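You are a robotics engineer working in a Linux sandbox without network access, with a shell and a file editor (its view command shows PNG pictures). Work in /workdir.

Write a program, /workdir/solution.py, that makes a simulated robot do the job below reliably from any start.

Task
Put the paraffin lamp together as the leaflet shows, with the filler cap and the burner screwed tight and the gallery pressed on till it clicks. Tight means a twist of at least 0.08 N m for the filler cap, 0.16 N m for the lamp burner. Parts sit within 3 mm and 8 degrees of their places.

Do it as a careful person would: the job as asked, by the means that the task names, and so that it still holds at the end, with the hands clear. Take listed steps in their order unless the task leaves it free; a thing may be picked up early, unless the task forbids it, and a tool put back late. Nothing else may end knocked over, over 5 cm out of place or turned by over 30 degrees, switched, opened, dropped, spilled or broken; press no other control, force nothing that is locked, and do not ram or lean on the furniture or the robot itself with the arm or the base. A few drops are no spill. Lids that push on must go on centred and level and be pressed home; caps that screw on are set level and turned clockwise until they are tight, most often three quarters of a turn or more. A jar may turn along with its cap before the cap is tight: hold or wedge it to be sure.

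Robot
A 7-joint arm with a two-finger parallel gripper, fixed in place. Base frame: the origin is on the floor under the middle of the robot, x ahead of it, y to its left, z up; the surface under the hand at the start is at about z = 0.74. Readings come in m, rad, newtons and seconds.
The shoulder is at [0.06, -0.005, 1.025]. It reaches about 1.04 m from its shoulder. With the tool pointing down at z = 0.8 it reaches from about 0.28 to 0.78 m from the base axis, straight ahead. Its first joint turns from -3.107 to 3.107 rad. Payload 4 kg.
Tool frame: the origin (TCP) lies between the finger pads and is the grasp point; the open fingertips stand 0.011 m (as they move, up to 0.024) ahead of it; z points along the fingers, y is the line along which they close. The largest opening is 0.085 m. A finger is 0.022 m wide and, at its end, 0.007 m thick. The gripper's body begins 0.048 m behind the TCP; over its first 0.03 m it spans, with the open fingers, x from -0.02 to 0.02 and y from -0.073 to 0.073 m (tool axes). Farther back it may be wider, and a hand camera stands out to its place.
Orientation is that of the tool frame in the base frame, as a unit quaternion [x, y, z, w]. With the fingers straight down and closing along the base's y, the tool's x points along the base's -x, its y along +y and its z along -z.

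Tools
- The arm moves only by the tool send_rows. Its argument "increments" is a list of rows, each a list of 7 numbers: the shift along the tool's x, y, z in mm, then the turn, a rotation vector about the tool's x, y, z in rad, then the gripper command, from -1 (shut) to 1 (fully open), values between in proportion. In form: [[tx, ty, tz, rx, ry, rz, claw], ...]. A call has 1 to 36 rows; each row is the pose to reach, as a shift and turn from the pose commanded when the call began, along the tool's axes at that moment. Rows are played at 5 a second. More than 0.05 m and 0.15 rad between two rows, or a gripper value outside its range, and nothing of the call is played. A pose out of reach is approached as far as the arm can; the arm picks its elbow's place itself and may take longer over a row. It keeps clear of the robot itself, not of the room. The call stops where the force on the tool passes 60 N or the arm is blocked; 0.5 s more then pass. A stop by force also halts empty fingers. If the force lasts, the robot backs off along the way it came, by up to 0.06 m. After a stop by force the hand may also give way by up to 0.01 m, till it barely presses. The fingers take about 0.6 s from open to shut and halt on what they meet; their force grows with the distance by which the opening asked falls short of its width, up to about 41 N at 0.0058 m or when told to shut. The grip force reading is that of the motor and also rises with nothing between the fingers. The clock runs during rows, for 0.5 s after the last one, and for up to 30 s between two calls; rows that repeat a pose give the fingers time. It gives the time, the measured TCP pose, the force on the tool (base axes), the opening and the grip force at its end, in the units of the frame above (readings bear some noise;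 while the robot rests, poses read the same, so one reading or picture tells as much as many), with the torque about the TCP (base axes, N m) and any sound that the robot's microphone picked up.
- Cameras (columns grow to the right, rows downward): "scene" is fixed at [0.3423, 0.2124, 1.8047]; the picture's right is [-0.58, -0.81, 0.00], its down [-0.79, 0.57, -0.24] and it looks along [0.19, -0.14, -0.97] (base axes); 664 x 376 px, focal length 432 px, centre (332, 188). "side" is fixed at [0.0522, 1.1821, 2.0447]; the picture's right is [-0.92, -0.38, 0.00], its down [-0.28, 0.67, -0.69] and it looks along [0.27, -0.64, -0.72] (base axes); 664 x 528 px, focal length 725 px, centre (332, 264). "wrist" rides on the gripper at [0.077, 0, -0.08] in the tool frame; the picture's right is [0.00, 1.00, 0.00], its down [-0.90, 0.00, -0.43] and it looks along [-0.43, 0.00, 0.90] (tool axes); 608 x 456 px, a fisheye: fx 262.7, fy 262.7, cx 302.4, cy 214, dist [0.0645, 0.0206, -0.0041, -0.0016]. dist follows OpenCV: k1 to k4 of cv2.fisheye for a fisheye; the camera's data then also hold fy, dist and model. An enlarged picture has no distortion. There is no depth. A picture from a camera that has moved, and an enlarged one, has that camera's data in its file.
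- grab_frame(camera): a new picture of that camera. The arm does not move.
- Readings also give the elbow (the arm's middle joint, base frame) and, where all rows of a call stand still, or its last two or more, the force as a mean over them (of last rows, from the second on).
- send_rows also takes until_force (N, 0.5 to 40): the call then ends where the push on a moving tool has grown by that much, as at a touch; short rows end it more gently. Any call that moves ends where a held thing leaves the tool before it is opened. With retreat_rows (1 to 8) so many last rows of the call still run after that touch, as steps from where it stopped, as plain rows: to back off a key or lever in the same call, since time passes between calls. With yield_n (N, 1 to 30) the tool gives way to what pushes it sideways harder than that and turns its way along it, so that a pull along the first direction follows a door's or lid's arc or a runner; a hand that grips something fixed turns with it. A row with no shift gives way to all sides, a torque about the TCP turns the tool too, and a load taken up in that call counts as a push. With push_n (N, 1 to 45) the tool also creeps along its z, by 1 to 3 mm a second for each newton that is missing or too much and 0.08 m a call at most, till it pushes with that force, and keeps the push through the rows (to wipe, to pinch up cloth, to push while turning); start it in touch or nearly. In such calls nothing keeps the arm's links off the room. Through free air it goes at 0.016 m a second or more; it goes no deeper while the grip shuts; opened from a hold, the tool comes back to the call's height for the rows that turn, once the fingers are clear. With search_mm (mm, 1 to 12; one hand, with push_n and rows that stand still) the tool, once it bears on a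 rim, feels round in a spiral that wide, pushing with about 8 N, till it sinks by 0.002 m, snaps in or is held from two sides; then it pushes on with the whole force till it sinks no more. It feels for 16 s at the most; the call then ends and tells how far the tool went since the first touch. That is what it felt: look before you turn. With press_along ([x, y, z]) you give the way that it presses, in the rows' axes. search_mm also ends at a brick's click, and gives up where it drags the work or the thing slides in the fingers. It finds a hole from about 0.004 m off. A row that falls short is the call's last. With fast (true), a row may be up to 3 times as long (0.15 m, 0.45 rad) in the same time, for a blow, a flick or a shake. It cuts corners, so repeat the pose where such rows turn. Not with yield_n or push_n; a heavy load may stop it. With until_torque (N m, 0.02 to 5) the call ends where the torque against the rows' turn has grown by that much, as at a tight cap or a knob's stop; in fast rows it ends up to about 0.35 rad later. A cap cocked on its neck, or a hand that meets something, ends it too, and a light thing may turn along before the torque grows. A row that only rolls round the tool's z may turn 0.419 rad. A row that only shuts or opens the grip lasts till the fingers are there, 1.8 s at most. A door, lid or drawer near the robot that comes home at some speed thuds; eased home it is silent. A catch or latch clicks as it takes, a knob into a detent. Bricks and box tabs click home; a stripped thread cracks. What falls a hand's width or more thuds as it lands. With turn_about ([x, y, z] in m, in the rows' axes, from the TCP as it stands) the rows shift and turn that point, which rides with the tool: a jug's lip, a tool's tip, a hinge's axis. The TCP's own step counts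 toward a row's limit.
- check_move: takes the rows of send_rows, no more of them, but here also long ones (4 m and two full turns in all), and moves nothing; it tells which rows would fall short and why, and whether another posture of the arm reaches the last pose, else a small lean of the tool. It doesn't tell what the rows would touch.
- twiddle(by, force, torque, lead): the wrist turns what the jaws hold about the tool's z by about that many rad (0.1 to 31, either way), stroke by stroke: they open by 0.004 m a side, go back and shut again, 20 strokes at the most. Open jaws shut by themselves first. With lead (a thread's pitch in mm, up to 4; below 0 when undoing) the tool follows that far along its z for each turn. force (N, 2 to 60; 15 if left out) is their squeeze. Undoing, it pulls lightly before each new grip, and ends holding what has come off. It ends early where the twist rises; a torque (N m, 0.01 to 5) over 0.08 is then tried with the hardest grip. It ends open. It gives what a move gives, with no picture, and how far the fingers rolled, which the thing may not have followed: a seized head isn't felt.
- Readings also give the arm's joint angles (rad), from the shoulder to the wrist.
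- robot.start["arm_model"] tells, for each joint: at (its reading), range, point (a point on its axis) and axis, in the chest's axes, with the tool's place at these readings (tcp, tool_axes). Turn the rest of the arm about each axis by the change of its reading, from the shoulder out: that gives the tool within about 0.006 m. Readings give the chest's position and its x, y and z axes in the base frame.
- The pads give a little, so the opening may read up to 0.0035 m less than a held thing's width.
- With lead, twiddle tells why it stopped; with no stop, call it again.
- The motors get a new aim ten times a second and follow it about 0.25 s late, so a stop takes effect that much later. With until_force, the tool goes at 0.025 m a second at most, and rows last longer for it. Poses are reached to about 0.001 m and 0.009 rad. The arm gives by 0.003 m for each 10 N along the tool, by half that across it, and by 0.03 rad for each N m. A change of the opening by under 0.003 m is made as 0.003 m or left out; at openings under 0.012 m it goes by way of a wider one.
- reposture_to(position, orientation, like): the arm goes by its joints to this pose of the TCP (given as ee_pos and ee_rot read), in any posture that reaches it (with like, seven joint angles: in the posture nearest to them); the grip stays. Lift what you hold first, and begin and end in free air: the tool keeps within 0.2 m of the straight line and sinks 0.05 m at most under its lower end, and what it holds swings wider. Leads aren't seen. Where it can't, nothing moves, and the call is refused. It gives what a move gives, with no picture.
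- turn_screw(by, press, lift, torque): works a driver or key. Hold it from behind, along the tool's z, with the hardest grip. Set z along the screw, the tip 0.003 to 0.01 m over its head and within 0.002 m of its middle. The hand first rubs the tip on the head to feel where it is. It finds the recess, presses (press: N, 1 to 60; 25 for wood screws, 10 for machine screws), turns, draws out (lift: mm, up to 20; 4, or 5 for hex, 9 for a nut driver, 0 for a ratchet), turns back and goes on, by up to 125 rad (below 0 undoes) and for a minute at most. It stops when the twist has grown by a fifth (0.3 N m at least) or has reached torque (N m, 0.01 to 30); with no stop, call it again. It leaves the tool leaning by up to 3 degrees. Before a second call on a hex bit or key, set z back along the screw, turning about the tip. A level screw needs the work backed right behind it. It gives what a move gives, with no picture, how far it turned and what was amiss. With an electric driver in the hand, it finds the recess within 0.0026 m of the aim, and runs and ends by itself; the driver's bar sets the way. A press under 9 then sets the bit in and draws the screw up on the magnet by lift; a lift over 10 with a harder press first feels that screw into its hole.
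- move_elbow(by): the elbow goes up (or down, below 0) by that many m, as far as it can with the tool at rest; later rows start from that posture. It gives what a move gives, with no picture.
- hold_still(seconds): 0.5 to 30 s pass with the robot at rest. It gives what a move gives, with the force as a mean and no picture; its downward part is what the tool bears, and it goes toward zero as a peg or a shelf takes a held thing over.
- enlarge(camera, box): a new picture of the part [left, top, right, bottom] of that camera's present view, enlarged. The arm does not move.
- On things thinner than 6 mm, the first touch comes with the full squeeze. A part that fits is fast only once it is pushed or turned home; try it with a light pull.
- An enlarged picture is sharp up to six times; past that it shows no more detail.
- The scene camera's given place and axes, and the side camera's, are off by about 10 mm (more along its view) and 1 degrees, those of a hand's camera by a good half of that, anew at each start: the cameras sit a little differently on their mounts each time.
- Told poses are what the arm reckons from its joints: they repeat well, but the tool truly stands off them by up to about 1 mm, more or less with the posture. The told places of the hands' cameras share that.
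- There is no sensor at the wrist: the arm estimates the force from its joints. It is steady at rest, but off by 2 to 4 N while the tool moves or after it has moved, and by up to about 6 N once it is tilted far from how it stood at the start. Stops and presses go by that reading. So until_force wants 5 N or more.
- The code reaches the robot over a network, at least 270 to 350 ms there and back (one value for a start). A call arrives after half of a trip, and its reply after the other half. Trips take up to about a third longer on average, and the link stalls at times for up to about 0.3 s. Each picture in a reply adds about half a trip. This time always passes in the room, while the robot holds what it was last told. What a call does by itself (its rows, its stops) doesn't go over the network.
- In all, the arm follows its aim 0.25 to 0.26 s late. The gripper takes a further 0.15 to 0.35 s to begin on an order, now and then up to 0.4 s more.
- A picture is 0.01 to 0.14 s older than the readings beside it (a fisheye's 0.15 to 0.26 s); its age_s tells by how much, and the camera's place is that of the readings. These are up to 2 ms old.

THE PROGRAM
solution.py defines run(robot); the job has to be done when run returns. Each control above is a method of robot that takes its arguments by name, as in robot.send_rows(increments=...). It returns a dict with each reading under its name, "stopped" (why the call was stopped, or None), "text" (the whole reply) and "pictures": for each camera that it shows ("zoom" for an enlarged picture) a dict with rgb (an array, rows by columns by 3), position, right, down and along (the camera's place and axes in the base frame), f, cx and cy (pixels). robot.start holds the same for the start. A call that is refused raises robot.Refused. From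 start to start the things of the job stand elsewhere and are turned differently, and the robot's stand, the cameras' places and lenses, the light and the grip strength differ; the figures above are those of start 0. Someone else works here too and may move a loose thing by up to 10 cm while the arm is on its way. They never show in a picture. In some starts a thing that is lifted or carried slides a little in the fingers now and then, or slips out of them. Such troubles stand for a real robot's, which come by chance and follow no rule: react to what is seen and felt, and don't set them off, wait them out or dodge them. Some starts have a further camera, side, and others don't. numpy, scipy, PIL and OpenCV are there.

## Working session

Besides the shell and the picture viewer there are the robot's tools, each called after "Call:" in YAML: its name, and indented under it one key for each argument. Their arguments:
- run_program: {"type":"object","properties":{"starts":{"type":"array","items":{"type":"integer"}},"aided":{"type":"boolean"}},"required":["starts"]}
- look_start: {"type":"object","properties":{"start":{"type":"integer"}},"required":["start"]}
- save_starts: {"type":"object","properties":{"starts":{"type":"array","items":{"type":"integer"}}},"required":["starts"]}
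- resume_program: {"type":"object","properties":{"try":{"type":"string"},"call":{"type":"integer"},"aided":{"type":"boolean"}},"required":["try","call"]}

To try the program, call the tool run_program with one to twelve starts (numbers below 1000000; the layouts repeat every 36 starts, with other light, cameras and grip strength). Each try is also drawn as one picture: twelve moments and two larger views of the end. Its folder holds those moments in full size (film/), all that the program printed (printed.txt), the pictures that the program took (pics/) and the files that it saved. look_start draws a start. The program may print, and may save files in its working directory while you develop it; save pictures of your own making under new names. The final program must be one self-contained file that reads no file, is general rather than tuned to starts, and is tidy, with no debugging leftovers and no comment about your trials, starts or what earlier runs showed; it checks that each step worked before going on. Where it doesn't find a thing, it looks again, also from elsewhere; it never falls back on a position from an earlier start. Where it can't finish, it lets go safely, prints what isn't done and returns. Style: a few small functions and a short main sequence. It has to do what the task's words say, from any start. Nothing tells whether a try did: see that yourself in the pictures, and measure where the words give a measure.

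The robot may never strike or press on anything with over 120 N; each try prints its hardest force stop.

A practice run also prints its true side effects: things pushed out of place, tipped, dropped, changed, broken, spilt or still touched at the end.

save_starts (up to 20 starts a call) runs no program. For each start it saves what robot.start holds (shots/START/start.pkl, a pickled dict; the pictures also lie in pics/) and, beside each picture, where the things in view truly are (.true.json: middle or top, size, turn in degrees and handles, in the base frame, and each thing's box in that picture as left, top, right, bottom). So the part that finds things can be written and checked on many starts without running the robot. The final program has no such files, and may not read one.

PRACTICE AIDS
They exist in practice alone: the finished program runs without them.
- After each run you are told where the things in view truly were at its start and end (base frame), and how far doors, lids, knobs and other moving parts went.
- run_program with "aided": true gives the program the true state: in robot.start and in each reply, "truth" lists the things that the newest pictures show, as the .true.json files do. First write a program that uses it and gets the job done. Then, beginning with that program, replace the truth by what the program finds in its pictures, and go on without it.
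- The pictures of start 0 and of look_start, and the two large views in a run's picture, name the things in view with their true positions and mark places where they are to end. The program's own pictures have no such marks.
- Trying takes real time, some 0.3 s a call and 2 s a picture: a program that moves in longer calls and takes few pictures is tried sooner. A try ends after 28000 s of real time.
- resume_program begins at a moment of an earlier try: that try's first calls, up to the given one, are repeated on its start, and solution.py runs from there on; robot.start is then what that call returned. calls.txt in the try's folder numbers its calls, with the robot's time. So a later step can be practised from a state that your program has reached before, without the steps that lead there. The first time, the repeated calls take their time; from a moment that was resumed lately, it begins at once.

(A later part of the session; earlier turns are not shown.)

```bash
cd /workdir && ls && ls runs/048_start36033 runs/048_start36033/pics | head -100 && cat runs/048_start36033/printed.txt && wc -l dev/main.py solution.py
```

```text
__pycache__
dev
mont.py
pics
runs
shots
solution.py
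start0
truth.py
v
runs/048_start36033:
calls.txt
film
film.png
pics
printed.txt
solution.py

runs/048_start36033/pics:
000_scene.json
000_scene.png
000_side.json
000_side.png
000_wrist.json
000_wrist.png
006_wrist.json
006_wrist.png
010_wrist.json
010_wrist.png
014_wrist.json
014_wrist.png
017_wrist.json
017_wrist.png
021_wrist.json
021_wrist.png
025_wrist.json
025_wrist.png
028_wrist.json
028_wrist.png
032_wrist.json
032_wrist.png
036_wrist.json
036_wrist.png
039_wrist.json
039_wrist.png
043_wrist.json
043_wrist.png
047_wrist.json
047_wrist.png
050_wrist.json
050_wrist.png
054_wrist.json
054_wrist.png
058_zoom.json
058_zoom.png
062_zoom.json
062_zoom.png
066_zoom.json
066_zoom.png
070_zoom.json
070_zoom.png
074_zoom.json
074_zoom.png
078_zoom.json
078_zoom.png
081_zoom.json
081_zoom.png
086_wrist.json
086_wrist.png
090_wrist.json
090_wrist.png
093_wrist.json
093_wrist.png
097_wrist.json
097_wrist.png
100_wrist.json
100_wrist.png
104_wrist.json
104_wrist.png
107_wrist.json
107_wrist.png
111_wrist.json
111_wrist.png
114_wrist.json
114_wrist.png
118_wrist.json
118_wrist.png
121_wrist.json
121_wrist.png
125_wrist.json
125_wrist.png
128_wrist.json
128_wrist.png
132_wrist.json
132_wrist.png
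136_zoom.json
136_zoom.png
139_zoom.json
139_zoom.png
143_zoom.json
143_zoom.png
146_zoom.json
146_zoom.png
150_zoom.json
150_zoom.png
153_zoom.json
153_zoom.png
156_zoom.json
156_zoom.png
161_wrist.json
Not done: filler cap, wick sleeve, lamp burner, flame spreader, shade ring, chimney gallery, glass chimney, white lamp shade, smoke cap
  799 dev/main.py
  756 solution.py
 1555 total
```

```bash
cd /workdir && sed -n 1,420p dev/main.py
```

```text
"""Assemble the paraffin lamp, guided by the wrist camera.

Every part is a solid of revolution, so its pose is found by laying its rims and silhouette over
the edges in a picture. Part sizes are in mm, everything else in m and rad.
"""
from contextlib import suppress
from dataclasses import dataclass, field
from itertools import cycle, product

import cv2
import numpy as np
from scipy.optimize import least_squares, minimize
from scipy.spatial.transform import Rotation
import pickle, time, sys  #DBG
np.set_printoptions(precision=2, suppress=True, linewidth=200)  #DBG
LOG = open('log.txt', 'w')  #DBG
def log(*a): print(*[round(x, 2) if isinstance(x, float) else x for x in a], file=LOG, flush=True)  #DBG

MM = 1e-3
UP = np.array([0, 0, 1.0])
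TABLE = 0.74
SHOULDER = np.array([0.06, 0, 1.025])
WRIST_REACH, WRIST_TO_TCP = 0.695, 0.31
OPEN = 0.085
LENS = np.array([0.077, 0, -0.08])
LENS_AXES = np.array([[0, 1, 0], [-0.902, 0, -0.432], [-0.432, 0, 0.902]])
SURE, LIKELY = 0.5, 0.35  # shares of a part's outline that a picture has to show
PITCH = 2.5  # of both threads, mm
TURNS = np.arange(-2.4, 2.41, 0.2)  # the hand's yaws, counted from the line out from the shoulder
# Rows of places to view the table from: distance from the shoulder, lean, yaws.
SURVEY = [(0.37, 0.1, (-0.75, -0.25, 0.25, 0.75)), (0.50, 0.25, (0.8, 0.4, 0, -0.4, -0.8)), (0.68, 0.55, (-0.68, -0.34, 0, 0.34, 0.68))]


@dataclass(eq=False)
class Part:
    name: str
    profile: list  # corners (radius, height) of its section
    marks: list  # rims (radius, height) that show from above
    width: float = 0  # where it is gripped
    depth: float = 0  # how far below its top the fingertips go
    seat: float = 0  # height of its foot in the finished lamp
    loose: float = 0  # how much higher it rests before it is screwed or pressed home
    torque: float = 0  # least twist, N m
    lean: float = 0  # least lean of the hand, rad

    def __post_init__(self):
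        self.profile = np.array(self.profile, float)
        self.radius, self.height = self.profile.max(0) * MM
        self.width, self.depth, self.seat, self.loose = np.array([self.width, self.depth, self.seat, self.loose]) * MM
        section = cv2.fillPoly(np.zeros((1400, 800), np.uint8), [np.int32(self.profile * 10 + [0, 10])], 1)
        self.section = cv2.erode(section, np.ones((5, 5)))


FOUNT = Part("fount", [(0, 0), (60, 0), (69.8, 43), (69.6, 67.5), (61.3, 73), (61.3, 75.7), (16.7, 76), (16.8, 87.3), (15.8, 88), (13.5, 88), (13.5, 76), (6.9, 76), (6.9, 127.8), (5.8, 129), (3.9, 129), (3.9, 90), (0, 90)], [(61.3, 72), (69.6, 64)])
NECK = Part("filler neck", [(4.9, 76), (7.25, 76), (7.25, 84.8), (6.25, 86), (4.9, 86)], [])
CAP = Part("filler cap", [(0, 0), (11.8, 0), (11.7, 12.2), (9.5, 13.8), (5.5, 14.7), (0, 15)], [(11.8, 9)], 24, 12, 77, 4.5, 0.08)
WICK = Part("wick sleeve", [(7.6, 0), (11.4, 0), (11.4, 30), (11.2, 30), (11.2, 53.8), (10, 55), (7.6, 55)], [(7.6, 55), (11.3, 54)], 23, 24, 76)
BURNER = Part("lamp burner", [(17, 0), (21.4, 0), (21.4, 16.3), (26.1, 16.3), (26, 28.2), (15, 28.2), (15, 48.8), (14, 50), (12.1, 50), (12.1, 12), (17, 12)], [(12.1, 50), (15, 49), (26, 29)], 30, 16, 76.5, 5.8, 0.16)
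SPREADER = Part("flame spreader", [(0, 0), (2.3, 0), (2.5, 17), (7, 17), (7.2, 34.2), (9.9, 34.2), (9.9, 36.1), (0, 36.1)], [(9.9, 39.8)], 20, 13, 110.5)
RING = Part("shade ring", [(15.6, 0), (56, 0), (56.7, 11), (54.4, 11), (53.4, 9.8), (53.2, 3.7), (46.7, 3.7), (46.7, 0), (21.8, 0), (21.8, 11.8), (15.6, 11.8)], [(15.6, 12), (21.8, 12), (56.7, 11), (46.7, 3.7)], 43.6, 10.5, 105)
GALLERY = Part("chimney gallery", [(15.8, 0), (25.9, 0), (25.9, 20), (23.9, 20), (22.1, 18.1), (22.1, 5), (15.5, 5)], [(25.9, 20), (15.5, 5), (22.5, 19)], 52, 16, 116.5, 1.6)
CHIMNEY = Part("glass chimney", [(19, 0), (21, 0), (21, 22), (25.5, 38), (25.5, 47), (18, 68), (18, 130), (15.8, 130), (15.8, 68), (23, 47), (23, 38), (19, 22)], [(18, 130), (15.8, 130)], 36, 30, 121.5)
SHADE = Part("white lamp shade", [(49, 0), (52, 0), (56.5, 28), (49.5, 50), (28.8, 75), (28.8, 85.5), (25.5, 85.8), (26, 73.2), (47, 49), (53.5, 28)], [(25.6, 85.5), (56.5, 28)], 57, 11, 108, lean=0.8)
SMOKE = Part("smoke cap", [(0, 0), (14, 0), (14, 9.4), (19.8, 9.4), (19.8, 21.9), (21.6, 21.9), (21.9, 22.8), (17, 26.5), (9, 29), (0, 30)], [(21.9, 22.8)], 43, 22, 243)
PARTS = [CAP, WICK, BURNER, SPREADER, RING, GALLERY, CHIMNEY, SHADE, SMOKE]  # in the leaflet's order


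# ---------------------------------------------------------------- geometry

def unit(v):
    return v / np.linalg.norm(v, axis=-1, keepdims=True)


def heading(yaw):
    return np.array([np.cos(yaw), np.sin(yaw), 0])


def azimuth(p, origin=SHOULDER):
    return np.arctan2(p[1] - origin[1], p[0] - origin[0])


def level(p, z):
    return np.r_[p[:2], z]


def apart(p, q):
    return np.linalg.norm((p - q)[..., :2], axis=-1)


def tool_axes(yaw, lean):
    """Fingers down and the camera toward `yaw`, then tipped that way by `lean`."""
    return Rotation.from_euler("yz", [-lean, yaw]).as_matrix() @ np.diag([1.0, -1, -1])


def fingertip(width):
    """How far the fingertips stand ahead of the TCP at this opening."""
    return np.sqrt(0.0568 ** 2 - (width / 2 - 0.00544) ** 2) - 0.03203


@dataclass(eq=False)
class Body:
    """A part in a pose: the middle of its foot, and axes whose z runs up through it."""
    part: Part
    foot: np.ndarray
    axes: np.ndarray = field(default_factory=lambda: np.eye(3))

    @property
    def top(self):
        return self.foot + self.axes[:, 2] * self.part.height

    def moved(self, shift, turn=np.eye(3)):
        return Body(self.part, shift + turn @ self.foot, turn @ self.axes)

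    def hull(self, margin):
        rims = [(r * MM + margin) * heading(a) + UP * z * MM for r, z in self.part.profile for a in np.arange(12) * np.pi / 6]
        return self.foot + np.array(rims) @ self.axes.T

    def contains(self, points):
        x, y, z = np.moveaxis(np.float32((points - self.foot) @ self.axes * 1e4), -1, 0)
        return cv2.remap(self.part.section, np.hypot(x, y), z + 10, cv2.INTER_NEAREST) > 0

    def edges(self, eye):
        """Short strokes (pairs of points) along the sharp rims and the silhouette, seen from `eye`."""
        x, y, height = (eye - self.foot) @ self.axes / MM
        distance, corners = np.hypot(x, y), self.part.profile
        sides = np.roll(corners, -1, 0) - corners
        normals = unit(sides[:, ::-1] * [1, -1])
        spacing, strokes = 0.7 + corners.max() / 60, []
        for (r, z), side, before, after in zip(corners, sides, np.roll(normals, 1, 0), normals):
            a = np.linspace(0, 2 * np.pi, int(2 * np.pi * r / spacing), endpoint=False)
            first, second = (n[0] * (distance * np.cos(a) - r) + n[1] * (height - z) > 0 for n in (before, after))
            strokes += [[(r, z, t), (r, z, t + 0.01)] for t in a[(first != second) | first & (before @ after < 0.8)]]
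            graze = (r - after[1] * (height - z) / after[0]) / distance if after[0] > 0.01 else 1
            if abs(graze) < 1:
                along = np.arange(0.3, np.hypot(*side), spacing) / np.hypot(*side)
                strokes += [[(*((r, z) + t * side), way * np.arccos(graze)) for t in (u, u + 0.01)] for u in along for way in (-1, 1)]
        r, z, a = np.moveaxis(np.array(strokes), -1, 0)
        a = a + np.arctan2(y, x)
        return self.foot + np.stack([r * np.cos(a), r * np.sin(a), z], -1) @ self.axes.T * MM


# ---------------------------------------------------------------- vision

def edge_field(rgb, blur):
    """Edge strength, as a vector at twice the edge's angle so that its polarity drops out."""
    img = cv2.GaussianBlur(rgb.astype(np.float32), (0, 0), blur)
    gx, gy = cv2.Sobel(img, -1, 1, 0) / 8, cv2.Sobel(img, -1, 0, 1) / 8
    xx, yy, xy = (gx * gx).sum(2), (gy * gy).sum(2), (gx * gy).sum(2)
    return np.dstack([xx - yy, 2 * xy]) / (xx + yy + 1)[..., None] ** 0.75


def sample(img, pixels):
    return cv2.remap(img, np.float32(pixels), None, cv2.INTER_LINEAR)


class View:
    """A wrist picture, with the hand's pose and opening when it was taken."""

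    def __init__(self, picture, arm):
        self.picture, self.p, self.R, self.width = picture, arm.p, arm.R, arm.width
        self.size = np.array(picture["rgb"].shape[1::-1])
        self.edges = edge_field(picture["rgb"], 1.0)
        self.correct(arm.trim)

    def correct(self, trim):
        self.eye = self.p + self.R @ (LENS + trim[:3])
        self.axes = Rotation.from_rotvec(trim[3:]).as_matrix() @ LENS_AXES @ self.R.T

    def pixels(self, points):
        d, lens = (points - self.eye) @ self.axes.T, self.picture
        if "dist" in lens:
            r = np.hypot(d[..., 0], d[..., 1]) + 1e-9
            t = np.arctan2(r, d[..., 2])
            scale = t * np.polyval([*lens["dist"][::-1], 1], t * t) / r
        else:
            scale = 1 / np.maximum(d[..., 2], MM)
        return d[..., :2] * scale[..., None] * lens["f"] + [lens["cx"], lens["cy"]]

    def in_hand(self, points):
        x, y, z = np.moveaxis((points - self.p) @ self.R, -1, 0)
        y, z = abs(y) - self.width / 2, z - fingertip(self.width)
        finger = (abs(x) < 0.0115) & (z < MM) & (y > -0.3 * MM) & (y < 0.009 - z / 3)
        return finger | (abs(x) < 0.02) & (z < -0.042) & (y < 0.04) & ((y > -0.01) | (z < -0.062))

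    def outline(self, bodies, others=()):
        """The strokes of `bodies` that nothing hides, and their directions in the picture."""
        strokes = np.concatenate([body.edges(self.eye) for body in bodies])
        rays = self.eye - strokes[:, :1]
        rays = strokes[:, :1] + unit(rays) * np.arange(0.6 * MM, np.linalg.norm(rays, axis=2).min(), 0.8 * MM)[:, None]
        hidden = np.any([self.in_hand(rays)] + [body.contains(rays) for body in [*bodies, *others]], (0, 2))
        pixels = self.pixels(strokes)
        shown = ~hidden & (pixels[:, 0] > 0).all(1) & (pixels[:, 0] < self.size).all(1)
        a, b = unit(pixels[shown, 1] - pixels[shown, 0]).T
        return strokes[shown, 0], np.stack([b * b - a * a, -2 * a * b], 1)

    def rim_map(self, rims, grid, cell):
        """For each grid point, how well level circles (radius, height) about it lie on edges."""
        total = 0
        for r, z in rims:
            e = edge_field(sample(self.picture["rgb"], self.pixels(grid + UP * z * MM)), 0.7)
            n = int(r * MM / cell) + 2
            y, x = np.mgrid[-n:n + 1, -n:n + 1]
            ring, a = np.maximum(0, 1 - abs(np.hypot(x, y) - r * MM / cell)), 2 * np.arctan2(y, x)
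            total += (cv2.filter2D(e[..., 0], -1, ring * np.cos(a)) + cv2.filter2D(e[..., 1], -1, ring * np.sin(a))) / ring.sum()
        return total / len(rims)


def match(views, bodies, reach, others=(), step=0.9, play=np.inf):
    """Shift and tilt `bodies` as one till their outline lies on the pictures' edges.

    `reach` is how far to search along the first body's x, y and z (mm) and about its x and y
    (degrees); 0 keeps that fixed. A change as large as `play` (same units) halves a pose's merit.
    Gives the first body's new pose and the share of the outline seen.
    """
    body = bodies[0]
    lever = max(body.part.height, body.part.radius)
    scale = np.r_[1, 1, 1, [np.radians(lever / MM)] * 2]
    reach, play = reach * scale, play * scale
    free, limit = np.eye(5)[reach > 0], np.maximum(reach[reach > 0] + 1, 3)
    outlines = [(view, *view.outline(bodies, others)) for view in views]
    outlines = [o for o in outlines if len(o[1]) > 20]
    if not outlines:
        return body, 0

    def motion(x):
        x = x @ free * MM
        turn = Rotation.from_rotvec(x[:, 3:] / lever @ body.axes.T[:2]).as_matrix()
        return body.top + x[:, :3] @ body.axes.T - turn @ body.top, turn

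    def support(x, fields, count, most=np.inf):
        (shift, turn), total = motion(x), 0
        for (view, points, ways), edges in zip(outlines, fields):
            some = np.s_[::1 + len(points) // count]
            pixels = view.pixels(points[some] @ turn.transpose(0, 2, 1) + shift[:, None])
            total += (sample(edges, pixels) * ways[some]).sum(2).clip(-most, most).mean(1)
        return total / len(outlines)

    def merit(x, fields, count):
        return support(x, fields, count) / (1 + ((x @ free / play) ** 2).sum(1))

    def polish(x):
        simplex = np.vstack([x, x + 0.3 * np.eye(len(x))])
        return minimize(lambda x: -merit(x[None], sharp, 900)[0], x, method="Nelder-Mead", bounds=np.c_[-limit, limit], options=dict(initial_simplex=simplex, xatol=0.02, fatol=0.002))

    sharp = [view.edges for view, *_ in outlines]
    soft = [cv2.GaussianBlur(v.edges, (0, 0), 0.4 * step * MM * v.picture["f"] / np.linalg.norm(body.top - v.eye)) for v, *_ in outlines]
    grid = np.array(list(product(*[np.arange(-(r // step), r // step + 1) * step for r in reach[reach > 0]])))
    scores = np.concatenate([merit(batch, soft, 200) for batch in np.array_split(grid, 1 + len(grid) // 1000)])
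    best = min((polish(x) for x in (grid[scores.argmax()], 0 * grid[0])), key=lambda result: result.fun)
    shift, turn = motion(best.x[None])
    return body.moved(shift[0], turn[0]), support(best.x[None], sharp, 900, 3)[0] / 3


def table_map(views, rims, grid, cell):
    """Rim support over the whole table, each view counting where it looks steeply down."""
    total = weights = 0
    for view in views:
        coarse = grid[::4, ::4] + UP * rims[0][1] * MM
        u, v = np.moveaxis(view.pixels(coarse), -1, 0)
        weight = np.exp(-(apart(coarse, view.eye) / 0.25) ** 2) * (12 < v) * (v < 262) * (abs(u - 304) < 270)
        weight = cv2.resize(weight, grid.shape[1::-1])
        weight *= weight > 0.15
        x, y, w, h = cv2.boundingRect(np.uint8(weight > 0))
        box, score = np.s_[max(0, y - 50):y + h + 50, max(0, x - 50):x + w + 50], np.zeros_like(weight)
        score[box] = view.rim_map(rims, grid[box], cell)
        total, weights = total + weight * score, weights + weight
    return total / (weights + 0.3)


def spot(views, part, table, taken):
    """The likeliest place where `part` stands, away from the `taken` (centre, radius) circles."""
    cell = 1.4 * MM
    x, y = np.meshgrid(np.arange(0.26, 1.04, cell), np.arange(-0.7, 0.7, cell))
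    grid = np.dstack([x, y, 0 * x + table + 3 * MM])
    score, found = table_map(views, part.marks, grid, cell), []
    for centre, radius in taken:
        score[apart(grid, centre) < radius] = 0
    for _ in range(12 if part is CHIMNEY else 4):
        body = Body(part, grid.reshape(-1, 3)[score.argmax()])
        nearest = sorted(views, key=lambda view: np.linalg.norm(view.pixels(body.top) - (304, 150)))[:3]
        match_, seen = match(nearest, [body], (2, 2, 3, 0, 0))
        found.append((match_, seen + score.max() / 6))
        score[apart(grid, body.foot) < 0.015] = 0
    log('  spot', part.name, max(found, key=lambda f: f[1])[0].foot * 1e3, np.array([f[1] for f in found]))  #DBG
    return max(found, key=lambda f: f[1])[0]


def find_spoke(view, ring):
    """The heading of one of the shade ring's three spokes."""
    angles = np.arange(180) * np.pi / 90
    circles = np.array([[r * MM * heading(a) for a in angles] for r in range(30, 44, 2)])
    colours = sample(view.picture["rgb"], view.pixels(ring.foot + circles + UP * 0.004)).mean(0)
    return np.angle(((colours - np.median(colours, 0)) ** 2).sum(1) @ np.exp(3j * angles)) / 3


# ---------------------------------------------------------------- arm

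def overreach(p, yaw, lean):
    return np.linalg.norm(p - WRIST_TO_TCP * tool_axes(yaw, lean)[:, 2] - SHOULDER) - WRIST_REACH


def within_reach(p, yaw, lean):
    while overreach(p, yaw, lean) > 0.015:
        p = p - 0.005 * heading(azimuth(p))
    return p


def opening(part):
    return part.width + 0.014


def grasp_point(body, yaw, lean):
    part, R = body.part, tool_axes(yaw, lean)
    edge = 0.0077 * min(1, lean / 0.8)
    return body.top + UP * ((0.011 - edge) * np.sin(lean) - part.depth) + edge * R[:, 0] - fingertip(part.width) * R[:, 2]


def clearance(p, R, width, bodies):
    """The least gap between the hand, taken as a set of balls, and the bodies, taken as posts."""
    half, tip = width / 2 / MM, fingertip(width) / MM
    fingers = [(0, s * y, z, r) for s in (-1, 1) for y, z, r in ((half + 2, tip - 12, 12), (half + 18, tip - 50, 16), (half / 2 + 32, -55, 20))]
    balls = np.array(fingers + [(0, 0, -70, 24), (0, 0, -110, 45), (0, 0, -170, 50), (0, 0, -240, 50), (82, 0, -92, 24), (55, 0, -150, 45), (-48, 0, -120, 24)]) * MM
    centres = p + balls[:, :3] @ R.T
    posts = [(b.foot + b.axes[:, 2] * z * MM, r * MM) for b in bodies for r, z in b.part.profile]
    return min((np.hypot(np.maximum(0, apart(centres, top) - r), np.maximum(0, centres[:, 2] - top[2])) - balls[:, 3]).min() for top, r in posts)


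def choose_pose(body, leans, others, turns=TURNS):
    """The yaw and lean for holding `body` that keep clear of the `others` and within reach."""
    def merit(pose):
        p = grasp_point(body, *pose)
        gap = clearance(p, tool_axes(*pose), opening(body.part), others)
        strain = max(0, overreach(p, *pose), overreach(p + UP * 0.05, *pose))
        return min(gap, 0.02) / 0.01 - strain / 0.004 - 0.2 * abs(pose[0] - azimuth(body.foot)) - pose[1]

    return max(product(azimuth(body.foot) + np.array(turns), leans), key=merit)


class Arm:
    """Moves and pictures in the base frame. Rows count from the commanded pose, kept in `aim`."""

    def __init__(self, robot):
        self.robot, self.claw, self.trim = robot, 1.0, np.zeros(6)
        self.read(robot.start)
        self.n = 0  #DBG

    def read(self, reply, aim=None):
        self.p, self.R = np.array(reply["ee_pos"]), Rotation.from_quat(reply["ee_rot"]).as_matrix()
        self.width, self.squeeze, self.stopped = reply["grip_width"], reply["finger_force"], reply["stopped"]
        self.last = reply  #DBG
        if 'heard' in reply['text']: log('  HEARD', [l for l in reply['text'].splitlines() if 'heard' in l])  #DBG
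        if aim is None or self.stopped or np.linalg.norm(aim[0] - self.p) > 4 * MM:
            self.aim = self.p, self.R
        else:
            drift = Rotation.from_matrix(aim[1].T @ self.R).as_rotvec()
            self.aim = aim[0] + 0.1 * (self.p - aim[0]), aim[1] @ Rotation.from_rotvec(0.1 * drift).as_matrix()
        if aim is None or self.stopped:
            turn = np.arctan2(self.R[0, 1], -self.R[1, 1]) - azimuth(self.p)
            self.yaw = azimuth(self.p) + (turn + np.pi) % (2 * np.pi) - np.pi
            self.lean = np.arctan2(self.R[2, 0], -self.R[2, 2])
        return reply

    def move(self, p, yaw=None, lean=None, step=0.04, **how):
        """Go straight to a pose; false if the robot stopped on the way."""
        start = np.r_[self.aim[0], self.yaw, self.lean]
        goal = np.r_[p, self.yaw if yaw is None else yaw, self.lean if lean is None else lean]
        count = int(np.ceil(max(1, np.linalg.norm((goal - start)[:3]) / step, np.linalg.norm((goal - start)[3:]) / 0.12)))
        path = np.linspace(start, goal, count + 1)[1:]
        for first in range(0, count, 24):
            (origin, axes), rows = self.aim, []
            for pose in path[first:first + 24]:
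                turn = Rotation.from_matrix(axes.T @ tool_axes(*pose[3:])).as_rotvec()
                rows.append([*(axes.T @ (pose[:3] - origin) / MM).tolist(), *turn.tolist(), self.claw])
            self.yaw, self.lean = pose[3:]
            self.read(self.robot.send_rows(increments=rows, **how), (pose[:3], tool_axes(*pose[3:])))
            log('   move', p * 1e3, goal[3:], 'err', (self.p - p) * 1e3, 'rot', Rotation.from_matrix(self.R @ tool_axes(*pose[3:]).T).as_rotvec() * 1e3, 'F', self.last['ft_force'], 'q', np.array(self.last['joint angles']), 'w', self.width * 1e3, (self.stopped or '')[:150], how or '')  #DBG
            if self.stopped:
                return False
        return True

    def approach(self, p):
        """Move till something is touched; a stop is tried once more, as the force reading is noisy."""
        return self.move(p, until_force=10) or self.move(p, until_force=10)

    def rise(self, z):
        for _ in range(3):
            if self.p[2] < z - 0.004:
                self.move(within_reach(level(self.aim[0], z), self.yaw, self.lean))

    def stroke(self, steps, **how):
        """Play rows that only advance (mm) and roll along the fingers."""
        rows = [[0, 0, advance, 0, 0, roll, self.claw] for advance, roll in steps]
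        return self.read(self.robot.send_rows(increments=rows, **how), None if how else self.aim)

    def jaws(self, width):
        self.claw = float(np.clip(2 * width / OPEN - 1, -1, 1))
        self.stroke([(0, 0)])
        log('   jaws', width * 1e3, self.width * 1e3, self.last['finger_force'], self.last['ft_force'])  #DBG

    def twiddle(self, angle):
        """One clockwise stroke on a thread; gives the angle that the fingers rolled."""
        reply = self.read(self.robot.twiddle(by=angle, force=20, torque=0.16, lead=PITCH))
        self.claw = min(1, 2 * self.width / OPEN - 1)
        return reply["fingers rolled"]

    def unfold(self):
        """Go up, and by the joints into the posture with the elbow high and the camera facing out."""
        self.rise(1.14)
        for yaw in (-0.6, 0, 0.6):
            p, R = level(SHOULDER, 1.14) + 0.45 * heading(yaw), Rotation.from_matrix(tool_axes(yaw, 0.2))
            with suppress(self.robot.Refused):
                self.read(self.robot.reposture_to(position=p.tolist(), orientation=R.as_quat().tolist(), like=[yaw, 0.7, 0, 1.3, 0, 0.9, 0]))
                return

    def look(self, bodies=(), margin=0.0):
        """Settle and take a wrist picture, enlarged round `bodies` if any are given."""
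        self.read(self.robot.hold_still(seconds=0.5), self.aim)
        if bodies:
            whole = View(self.robot.start["pictures"]["wrist"], self)
            pixels = whole.pixels(np.concatenate([body.hull(margin) for body in bodies]))
```

```bash
cd /workdir && sed -n 420,800p dev/main.py
```

```text
            pixels = whole.pixels(np.concatenate([body.hull(margin) for body in bodies]))
            middle = np.clip((pixels.min(0) + pixels.max(0)) / 2, 20, whole.size - 20)
            half = np.clip(np.ptp(pixels, axis=0).max() / 2 + 6, 38, 220)
            box = np.r_[np.maximum(middle - half, 0), np.minimum(middle + half, whole.size)]
            reply = self.robot.enlarge(camera="wrist", box=box.tolist())
        else:
            reply = self.robot.grab_frame(camera="wrist")
        picture = reply["pictures"]["zoom" if bodies else "wrist"]
        self.truth = reply.get('truth')  #DBG
        self.n += 1; name = f'{self.n:03d}_{sys._getframe(1).f_code.co_name}_{bodies[0].part.name if bodies else ""}'.replace(' ', '_')  #DBG
        pickle.dump(dict(pic={k: v for k, v in picture.items() if k != 'rgb'}, p=self.p, R=self.R, trim=self.trim, truth=self.truth, w=self.width, yaw=self.yaw, lean=self.lean, bodies=[(b.part.name, b.foot, b.axes) for b in bodies]), open(name + '.pkl', 'wb'))  #DBG
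        cv2.imwrite(name + '.png', picture['rgb'][..., ::-1])  #DBG
        return View(picture, self)


def things(tr):  #DBG
    return {t['name'].replace('green lamp ', ''): t for t in (tr['things'] if isinstance(tr, dict) else tr or [])}  #DBG
def tr(arm, part):  #DBG
    t = things(arm.truth).get(part.name)  #DBG
    return f"| true {t['centre']} foot {t['foot_top_z'][0]} yaw {t['yaw']} tilt {t['tilt']}" if t else ''  #DBG
# ---------------------------------------------------------------- the job

class Job:
    """What is known of the table: the lamp, the parts fitted, those still loose and the one held."""

    def __init__(self, robot):
        self.arm = Arm(robot)
        self.lamp, self.filler = UP * TABLE, np.zeros(3)
        self.fitted, self.loose, self.held = [], {}, None
        self.misses = {part: [] for part in [FOUNT, *PARTS]}
        self.bad_turns = {part: [] for part in PARTS}
        self.survey_shifts = cycle((0, 0.15, -0.15))

    def home(self, part, rise=0.0):
        return Body(part, self.lamp + (self.filler if part is CAP else 0) + UP * (part.seat + rise))

    def built(self):
        return [self.home(part) for part in [FOUNT, *self.fitted]]

    def top(self):
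        return max(body.top[2] for body in self.built())

    def others(self, part):
        return self.built() + [body for body in self.loose.values() if body and body.part is not part]

    def carried(self):
        return [self.held.moved(self.arm.p, self.arm.R)] if self.held else []

    def hang(self, lean):
        """How far the hand, with what it holds, reaches below the TCP on its way to this lean."""
        return max([0.03] + [-(tool_axes(0, a) @ self.held.foot)[2] for a in (lean, self.arm.lean) if self.held])

    def headroom(self, lean):
        """The height at which the hand passes over the lamp and the loose parts."""
        return max(self.top(), self.lamp[2] + 0.145) + self.hang(lean) + 0.012

    def travel(self, p, yaw, lean):
        """Go up, across above everything, and down."""
        arm, z = self.arm, max(self.headroom(lean), p[2])
        arm.rise(z)
        arm.move(within_reach(level(p, z), yaw, lean), yaw, lean)
        if p[2] < z - 0.002 and not arm.stopped:
            arm.approach(p)

    # ------------------------------------------------------------ finding things

    def survey(self):
        """Take pictures of the whole table, each time from somewhat other places."""
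        views, shift = [], next(self.survey_shifts)
        for radius, lean, yaws in SURVEY:
            for yaw in np.add(yaws, shift):
                self.travel(level(SHOULDER, TABLE + 0.31 + self.hang(lean)) + radius * heading(yaw), yaw, lean)
                views.append(self.arm.look())
        return views

    def spot_parts(self, views):
        for view in views:
            view.correct(self.arm.trim)
        taken = [(self.lamp, FOUNT.radius + 0.011)]
        for part in (SHADE, RING, BURNER, SMOKE, GALLERY, WICK, SPREADER, CAP, CHIMNEY):
            if part not in self.fitted:
                self.loose[part] = spot(views, part, self.lamp[2], taken + self.misses[part])
                taken.append((self.loose[part].foot, part.radius + 0.011))

    def calibrate(self, fount):
        """Look at the fount from all round to learn its place and how the camera sits on the hand."""
        arm, yaw, top = self.arm, azimuth(fount.foot), fount.foot + UP * 0.19
        out, side = heading(yaw), heading(yaw + np.pi / 2)
        poses = [(top + UP * 0.06 - 0.04 * out, 0, 0), (top, 1.9, 0), (top, 0, 0), (top, -1.9, 0), (top - 0.077 * out + 0.05 * side, 0, 0), (top - 0.077 * out - 0.05 * side, 0, 0), (top - 0.05 * out, 0, 0.7)]
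        views, seen = [], []
        for p, turn, lean in poses:
            self.travel(p, yaw + turn, lean)
            view = arm.look([fount], 0.02)
            fount, score = match([view], [fount], (16, 16, 12, 0, 0), step=1.5)
            log('cal', fount.foot * 1e3, score)  #DBG
            if score < SURE:
                return False
            views.append(view)
            seen.append(view.axes @ (fount.foot + UP * 0.085 - view.eye))

        def misfit(x):
            for view in views:
                view.correct(x[:6])
            gaps = [view.eye + ray @ view.axes - UP * 0.085 - x[6:] for view, ray in zip(views, seen)]
            return np.r_[np.ravel(gaps) / (0.3 * MM), x[:3] / 0.006, x[3:6] / 0.012]

        x = least_squares(misfit, np.r_[arm.trim, fount.foot], x_scale=0.01, loss="soft_l1").x
        log('trim', x * 1e3, 'res', abs(misfit(x)[:-6].reshape(-1, 3).T * .3).max(1), tr(arm, FOUNT))  #DBG
        if abs(misfit(x)).max() > 6:
            return False
        arm.trim, self.lamp = x[:6], x[6:]
        return self.find_filler(views[0])

    def find_filler(self, view):
        spots = self.lamp + 0.048 * np.array([heading(a) for a in np.arange(0, 2 * np.pi, 0.12)])
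        neck, score = max((match([view], [Body(NECK, p)], (3, 3, 0, 0, 0), self.carried()) for p in spots), key=lambda f: f[1])
        self.filler = neck.foot - self.lamp
        log('  neck', self.filler * 1e3, score)  #DBG
        return score > SURE

    def find_all(self):
        for _ in range(3):
            views = self.survey()
            fount = spot(views, FOUNT, TABLE, self.misses[FOUNT])
            if self.calibrate(fount):
                self.spot_parts(views)
                return True
            self.misses[FOUNT].append((fount.foot, 0.01))
        return False

    def find_lamp(self):
        """Measure the lamp's place anew; if it isn't there, search the table for it."""
        view = self.arm.look(self.built(), 0.01)
        fount, score = match([view], self.built(), (10, 10, 0, 0, 0), self.carried())
        log('  lamp', (fount.foot - self.lamp) * 1e3, score, tr(self.arm, FOUNT))  #DBG
        if score < SURE:
            widest = self.home(SHADE if SHADE in self.fitted else FOUNT)
            self.lamp = level(spot(self.survey(), widest.part, widest.foot[2], []).foot, self.lamp[2])
            log('  RELOCATED', self.lamp * 1e3)  #DBG
            return False
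        self.lamp = fount.foot
        return bool(self.fitted) or self.find_filler(view)

    def sits(self, want, slack):
        """Look, from up to three sides, whether a part stands upright where it is wanted."""
        arm, part, views = self.arm, want.part, []
        for side in (0, 0.035, -0.07):
            if side:
                self.travel(arm.aim[0] + side * heading(arm.yaw + np.pi / 2) + UP * 0.02, arm.yaw, arm.lean)
            views.append(arm.look([want], 0.012))
            body, score = match(views, [want], (5, 5, 7, 0.1, 0.1), self.built())
            log('  sits', (body.foot - want.foot) * 1e3, 'top', (body.top - want.top) * 1e3, 'tilt', np.degrees(np.arccos(min(1, body.axes[2, 2]))), score, tr(arm, part), tr(arm, FOUNT))  #DBG
            self.loose[part] = Body(part, body.top - UP * part.height) if score > SURE else None
            off = body.foot - want.foot
            if score > SURE and np.hypot(*off[:2]) < slack and abs(off[2]) < 2 * MM and body.axes[2, 2] > np.cos(0.07):
                return True
        log('  UNSEATED')  #DBG
        return False

    # ------------------------------------------------------------ handling parts

    def pose_for(self, body, turns=TURNS):
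        """The yaw and lean for taking a part, so that it can still be held upright over the lamp."""
        part = body.part
        above = Body(part, level(self.home(part).foot, self.top() + 0.015))
        out = azimuth(above.foot)
        leans = [lean for lean in np.arange(part.lean, 1.15, 0.1) if overreach(grasp_point(above, out, lean), out, lean) < 0.01]
        hopeful = [turn for turn in turns if sum(abs(turn - bad) < 0.7 for bad in self.bad_turns[part]) < 2]
        return choose_pose(body, leans or [1.1], self.others(part), hopeful or turns)

    def pick(self, part):
        """Look at a loose part from above and take it, the shade ring between its spokes."""
        guess, aside = self.loose.pop(part), 0
        yaw, lean = self.pose_for(guess)
        over = guess.top + UP * 0.16 - tool_axes(yaw, lean) @ LENS
        self.travel(within_reach(level(over, max(over[2], self.lamp[2] + 0.18)), yaw, lean), yaw, lean)
        view = self.arm.look([guess], 0.015)
        body, score = match([view], [guess], (14, 14, 3, 0, 0), self.built())
        log('  over', body.foot * 1e3, score, tr(self.arm, part))  #DBG
        if score < SURE:
            self.misses[part].append((guess.foot, 0.01))
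            return False
        if part is RING:
            spoke = find_spoke(view, body)
            yaw, lean = self.pose_for(body, (spoke - azimuth(body.foot)) % (np.pi / 3) + np.arange(-2, 2) * np.pi / 3)
            aside = 0.004 * np.cos(3 * (yaw - spoke)) * heading(yaw)
        log('  pose', yaw - azimuth(body.foot), lean, 'gap', clearance(grasp_point(body, yaw, lean), tool_axes(yaw, lean), opening(part), self.others(part)) * 1e3)  #DBG
        return self.grip(body, view, yaw, lean, aside)

    def grip(self, body, first_view, yaw, lean, aside):
        """Close in on a part by two more looks, grip it and lift it clear of what it stood on."""
        arm, part = self.arm, body.part
        arm.jaws(opening(part))
        hover = grasp_point(body, yaw, lean) + aside + UP * (part.depth + 0.015)
        arm.move(within_reach(level(hover, arm.aim[0][2]), yaw, lean), yaw, lean)
        arm.approach(hover)
        view = arm.look([body], 0.008)
        foot = match([first_view, view], [body], (4, 4, 6, 0, 0), self.built())[0].foot
        body, score = match([view], [Body(part, level(foot, max(foot[2], self.lamp[2])))], (3, 3, 0, 0, 0), self.built())
        log('  hover', body.foot * 1e3, score)  #DBG
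        if score > LIKELY:
            arm.approach(grasp_point(body, yaw, lean) + aside)
            body, score = match([arm.look([body], 0.005)], [body], (3, 3, 0, 0, 0), self.built())
            log('  last', body.foot * 1e3, score, 'y', ((body.top - arm.p) @ arm.R)[1] * 1e3, tr(arm, part))  #DBG
        if score > LIKELY and arm.p[2] < grasp_point(body, yaw, lean)[2] + 0.003:
            arm.jaws(0)
        if abs(arm.width + MM - part.width) > 3 * MM:
            log('  NOGRASP', (arm.p - grasp_point(body, yaw, lean)) * 1e3, arm.width * 1e3)  #DBG
            self.bad_turns[part].append(yaw - azimuth(body.foot))
            return False
        self.loose[part] = body
        self.held = Body(part, body.foot - arm.p, tool_axes(yaw, 0) * [1, -1, -1]).moved(np.zeros(3), arm.R.T)
        arm.move(arm.aim[0] + UP * 0.035)
        return self.holds()

    def holds(self):
        """Whether the part is still between the fingers; if not, it has to be looked for again."""
        if self.arm.width < self.held.part.width - 5 * MM:
            log('  LOST', self.arm.width * 1e3)  #DBG
            del self.loose[self.held.part]
            self.held = None
        return bool(self.held)

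    def check_hold(self):
        """Measure how the part sits in the fingers now; false if it has slipped out."""
        arm, part = self.arm, self.held.part
        view = arm.look(self.carried(), 0.011)
        if not self.holds():
            return False
        body, score = match([view], self.carried(), (4, 0.1, part.depth / MM, 0.1, 10), self.built(), step=1.1, play=(5, 5, 40, 10, 10))
        was = self.held  #DBG
        self.held = body.moved(-arm.p).moved(np.zeros(3), arm.R.T)
        log('  hold', 'top', self.held.top * 1e3, 'd', (self.held.top - was.top) * 1e3, 'tilt', np.degrees(self.held.axes[:, 2] - was.axes[:, 2]), score, 'w', arm.width * 1e3, tr(arm, part))  #DBG
        return True

    def holding_pose(self, foot, yaw):
        """The hand's pose that stands the held part upright on `foot`."""
        lean = np.arctan2(self.held.axes[0, 2], -self.held.axes[2, 2])
        return foot - tool_axes(yaw, lean) @ self.held.foot, yaw, lean

    def lower(self, foot):
        """Feel the held part down onto `foot`; false if it came to rest higher up, or is gone."""
        arm, yaw, slack = self.arm, self.arm.yaw, (3 if self.held.part.torque else 5) * MM
        if arm.move(*self.holding_pose(foot + UP * 0.003, yaw), step=0.0025, until_force=7):
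            arm.move(*self.holding_pose(foot - UP * 0.003, yaw), step=0.0006, until_force=6)
        log('  LOWER', (self.carried()[0].foot - foot) * 1e3, bool(arm.stopped))  #DBG
        return self.check_hold() and self.carried()[0].foot[2] < foot[2] + slack

    def let_go(self):
        arm, part = self.arm, self.held.part
        self.loose[part], self.held = self.carried()[0], None
        arm.jaws(opening(part))
        arm.rise(arm.p[2] + (0.08 if part is SHADE else part.depth + 0.02))

    def put_back(self):
        """Set what is held down where it was taken from."""
        if self.held:
            place = self.loose[self.held.part]
            yaw = choose_pose(place, [max(0, self.arm.lean)], self.others(place.part))[0]
            self.travel(*self.holding_pose(place.foot + UP * 0.04, yaw))
            self.lower(place.foot)
            log('  PUTBACK')  #DBG
        if self.held:
            self.let_go()

    def seat_for(self, part):
        """Where the part's foot has to go; the smoke cap meets the chimney's own top halfway."""
        foot = self.home(part, part.loose).foot
        if part is SMOKE:
            glass = self.home(CHIMNEY)
            glass, score = match([self.arm.look([glass], 0.005)], [glass], (4, 4, 0, 0.1, 0.1), [self.home(SHADE), *self.carried()])
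            log('  chimney top', (glass.top - self.home(CHIMNEY).top) * 1e3, score, tr(self.arm, CHIMNEY))  #DBG
            if score > LIKELY:
                return level((glass.top + foot) / 2, foot[2])
        return foot

    def insert(self, part):
        """Carry the held part to the lamp and set it in its place, a little aside if it catches."""
        for nudge in ((0, 0), (0, 0), (1.2, 0), (-1.2, 0), (0, 1.2), (0, -1.2)):
            goal = self.home(part, part.loose)
            yaw = choose_pose(goal, [max(0, self.arm.lean)], self.others(part))[0] if part is CAP else azimuth(goal.foot)
            back = 0 if part is SHADE else part.radius + 0.04
            self.travel(*self.holding_pose(level(goal.foot, self.top() + 0.012) - back * heading(yaw), yaw))
            if self.check_hold() and self.find_lamp():
                seat = self.seat_for(part)
                foot = seat + np.r_[nudge, 0] * MM
                self.arm.move(*self.holding_pose(level(foot, self.top() + 0.012), yaw))
                if self.lower(foot):
                    self.let_go()
                    return self.sits(Body(part, seat), 3 * MM)
                log('  BLOCKED')  #DBG
            if not self.held:
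                break
        return False

    def screw(self, part):
        """Turn the part down its thread and tighten it; false if the thread never took."""
        arm, body = self.arm, self.loose[part]
        yaw, swing = azimuth(body.foot), 1.0
        if part is CAP:
            yaw, swing = yaw + (azimuth(body.foot, self.lamp) - yaw + np.pi / 2) % np.pi - np.pi / 2, 0.7
        p = grasp_point(Body(part, level(body.foot, self.home(part, part.loose).foot[2])), yaw, 0)
        self.travel(p + UP * 0.02, yaw + swing, 0)
        sunk, stops = 0, 0
        while stops < 3 and sunk < part.loose + 1.5 * PITCH * MM:
            arm.move(p - UP * min(sunk, part.loose), yaw + swing, 0)
            sunk += max(0.1, arm.twiddle(2 * swing)) / (2 * np.pi) * PITCH * MM
            log('  TWIDDLE', sunk / PITCH / MM * 2 * np.pi, 'yaw', arm.yaw - yaw, 'err', (arm.p - p) * 1e3, arm.stopped)  #DBG
            if arm.stopped:
                stops += 3 if sunk > part.loose else 1
        if stops:
            arm.move(p - UP * min(sunk, part.loose), yaw + swing / 2, 0)
            arm.jaws(0)
            # Pressing down keeps the fount from turning along. A weak grip creeps, so it has to roll farther.
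            rolls = np.arange(-0.12, 18.5 / np.clip(arm.squeeze, 23, 40), 0.03).clip(0).tolist()
            arm.stroke([(0, roll) for roll in rolls], push_n=12, until_torque=4 * part.torque)
            log('  tighten', yaw + swing / 2 - arm.yaw, 'err', (arm.p - p) * 1e3, arm.last['moment'], arm.last['ft_force'], (arm.stopped or '')[:60])  #DBG
        arm.jaws(opening(part))
        arm.rise(arm.p[2] + part.depth + 0.02)
        return stops > 0

    def press(self, part):
        """Push the part's rim with both fingertips till it clicks; the arm's give sets the force."""
        arm = self.arm
        for depth in (21, 24, 27):
            touch = self.loose[part].top + UP * fingertip(0.04)
            self.travel(touch + UP * 0.02, azimuth(touch), 0)
            arm.jaws(0.04)
            arm.approach(touch + UP * 0.002)
            reply = arm.stroke([(depth * share, 0) for share in (0.25, 0.5, 0.75, 1, 1, 1, 0.5, 0)])
            log('  PRESS', depth, (arm.p - touch) * 1e3, arm.width * 1e3, (arm.stopped or '')[:60])  #DBG
            arm.rise(touch[2] + 0.02)
            arm.jaws(opening(part))
            if "snap" in reply["text"]:
                return True
            if not self.sits(self.home(part, part.loose), 4 * MM):
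                break
        return False

    def fit(self, part):
        """Put one part in its place, finding and picking it anew if it was lost on the way."""
        for _ in range(8):
            if not self.loose.get(part):
                self.arm.jaws(opening(part))
                self.spot_parts(self.survey())
            if self.pick(part) and self.insert(part):
                if not part.loose:
                    return True
                if self.screw(part) if part.torque else self.press(part):
                    return self.sits(self.home(part), 6 * MM)
            self.put_back()
        return False

    def assemble(self):
        for part in PARTS:
            log('==', part.name, self.arm.last['clock'], time.process_time())  #DBG
            if not self.fit(part):
                return
            self.fitted.append(part)
            del self.loose[part]

    def withdraw(self):
        self.put_back()
        self.arm.jaws(OPEN)
        self.arm.rise(self.headroom(0) + 0.02)
        self.arm.move(self.arm.p - 0.08 * heading(azimuth(self.arm.p)) + UP * 0.03)


def run(robot):
    job = Job(robot)
    try:
        job.arm.unfold()
        if job.find_all():
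            job.assemble()
    except robot.Refused as refusal:
        print("The robot refused a move:", refusal)
    job.withdraw()
    log('END', job.arm.last['clock'], time.process_time())  #DBG
    missing = [part.name for part in PARTS if part not in job.fitted]
    print("Not done: " + ", ".join(missing) if missing else "The lamp is assembled.")
```

View /workdir/runs/048_start36033/film.png

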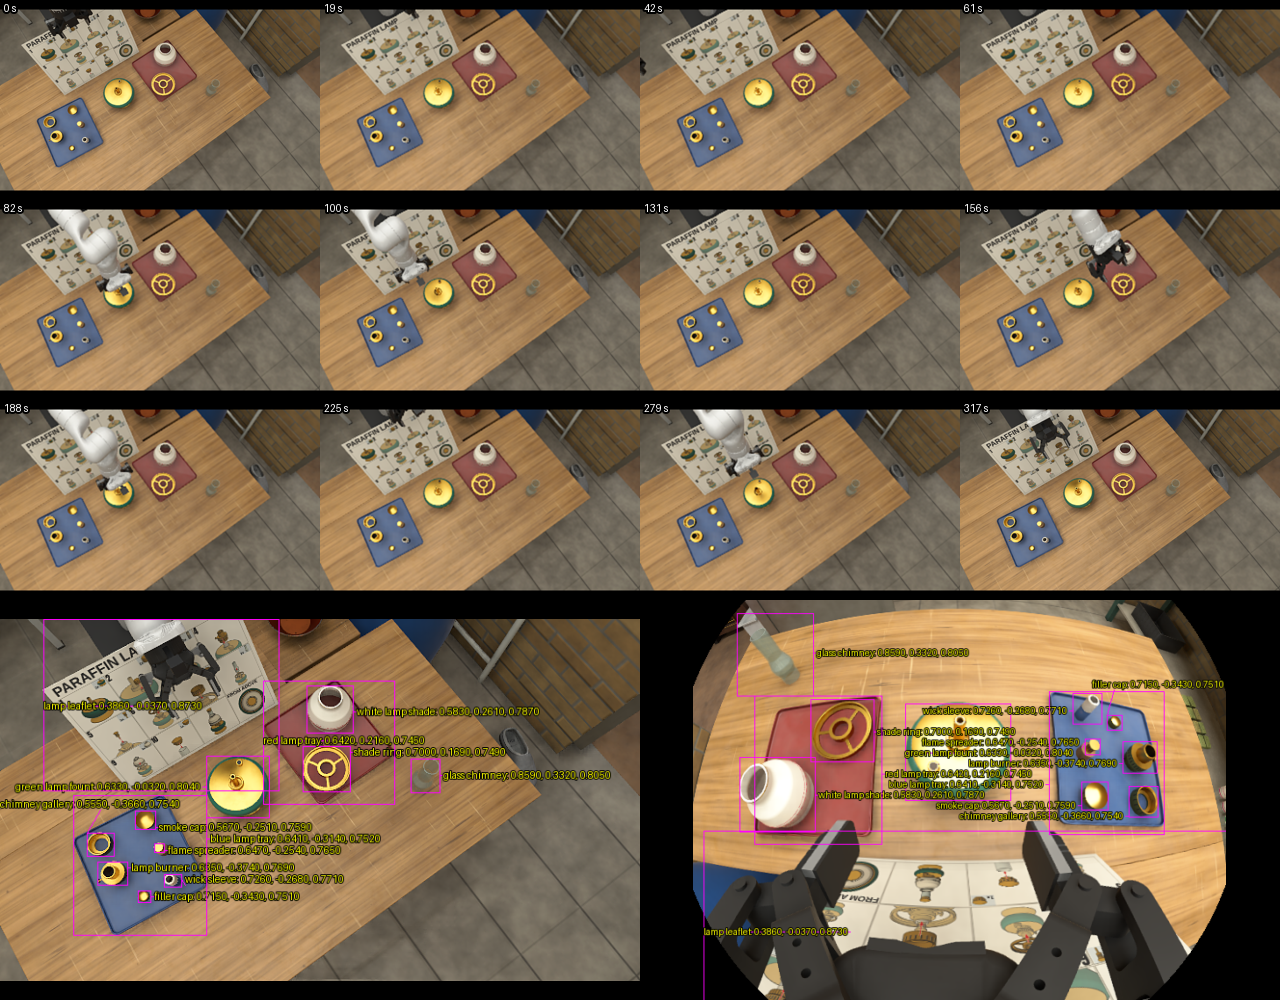

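```bash
cd /workdir && cp dev/main.py solution.py && python3 - <<'E'
from PIL import Image
import glob
fs=sorted(glob.glob('runs/048_start36033/pics/*zoom.png'))
print(len(fs))
W=Image.new('RGB',(7*230,3*230))
for i,f in enumerate(fs[:21]):
    im=Image.open(f); print(f[-12:],im.size)
    im.thumbnail((230,230)); W.paste(im,(i%7*230,i//7*230))
W.save('v/z36033.png')
E
```

```text
21
058_zoom.png (608, 608)
062_zoom.png (608, 608)
066_zoom.png (608, 608)
070_zoom.png (608, 608)
074_zoom.png (608, 608)
078_zoom.png (608, 608)
081_zoom.png (608, 608)
136_zoom.png (608, 608)
139_zoom.png (608, 608)
143_zoom.png (608, 608)
146_zoom.png (608, 608)
150_zoom.png (608, 608)
153_zoom.png (608, 608)
156_zoom.png (608, 608)
207_zoom.png (608, 608)
211_zoom.png (608, 608)
214_zoom.png (608, 608)
218_zoom.png (608, 608)
221_zoom.png (608, 608)
224_zoom.png (608, 608)
228_zoom.png (608, 608)
```

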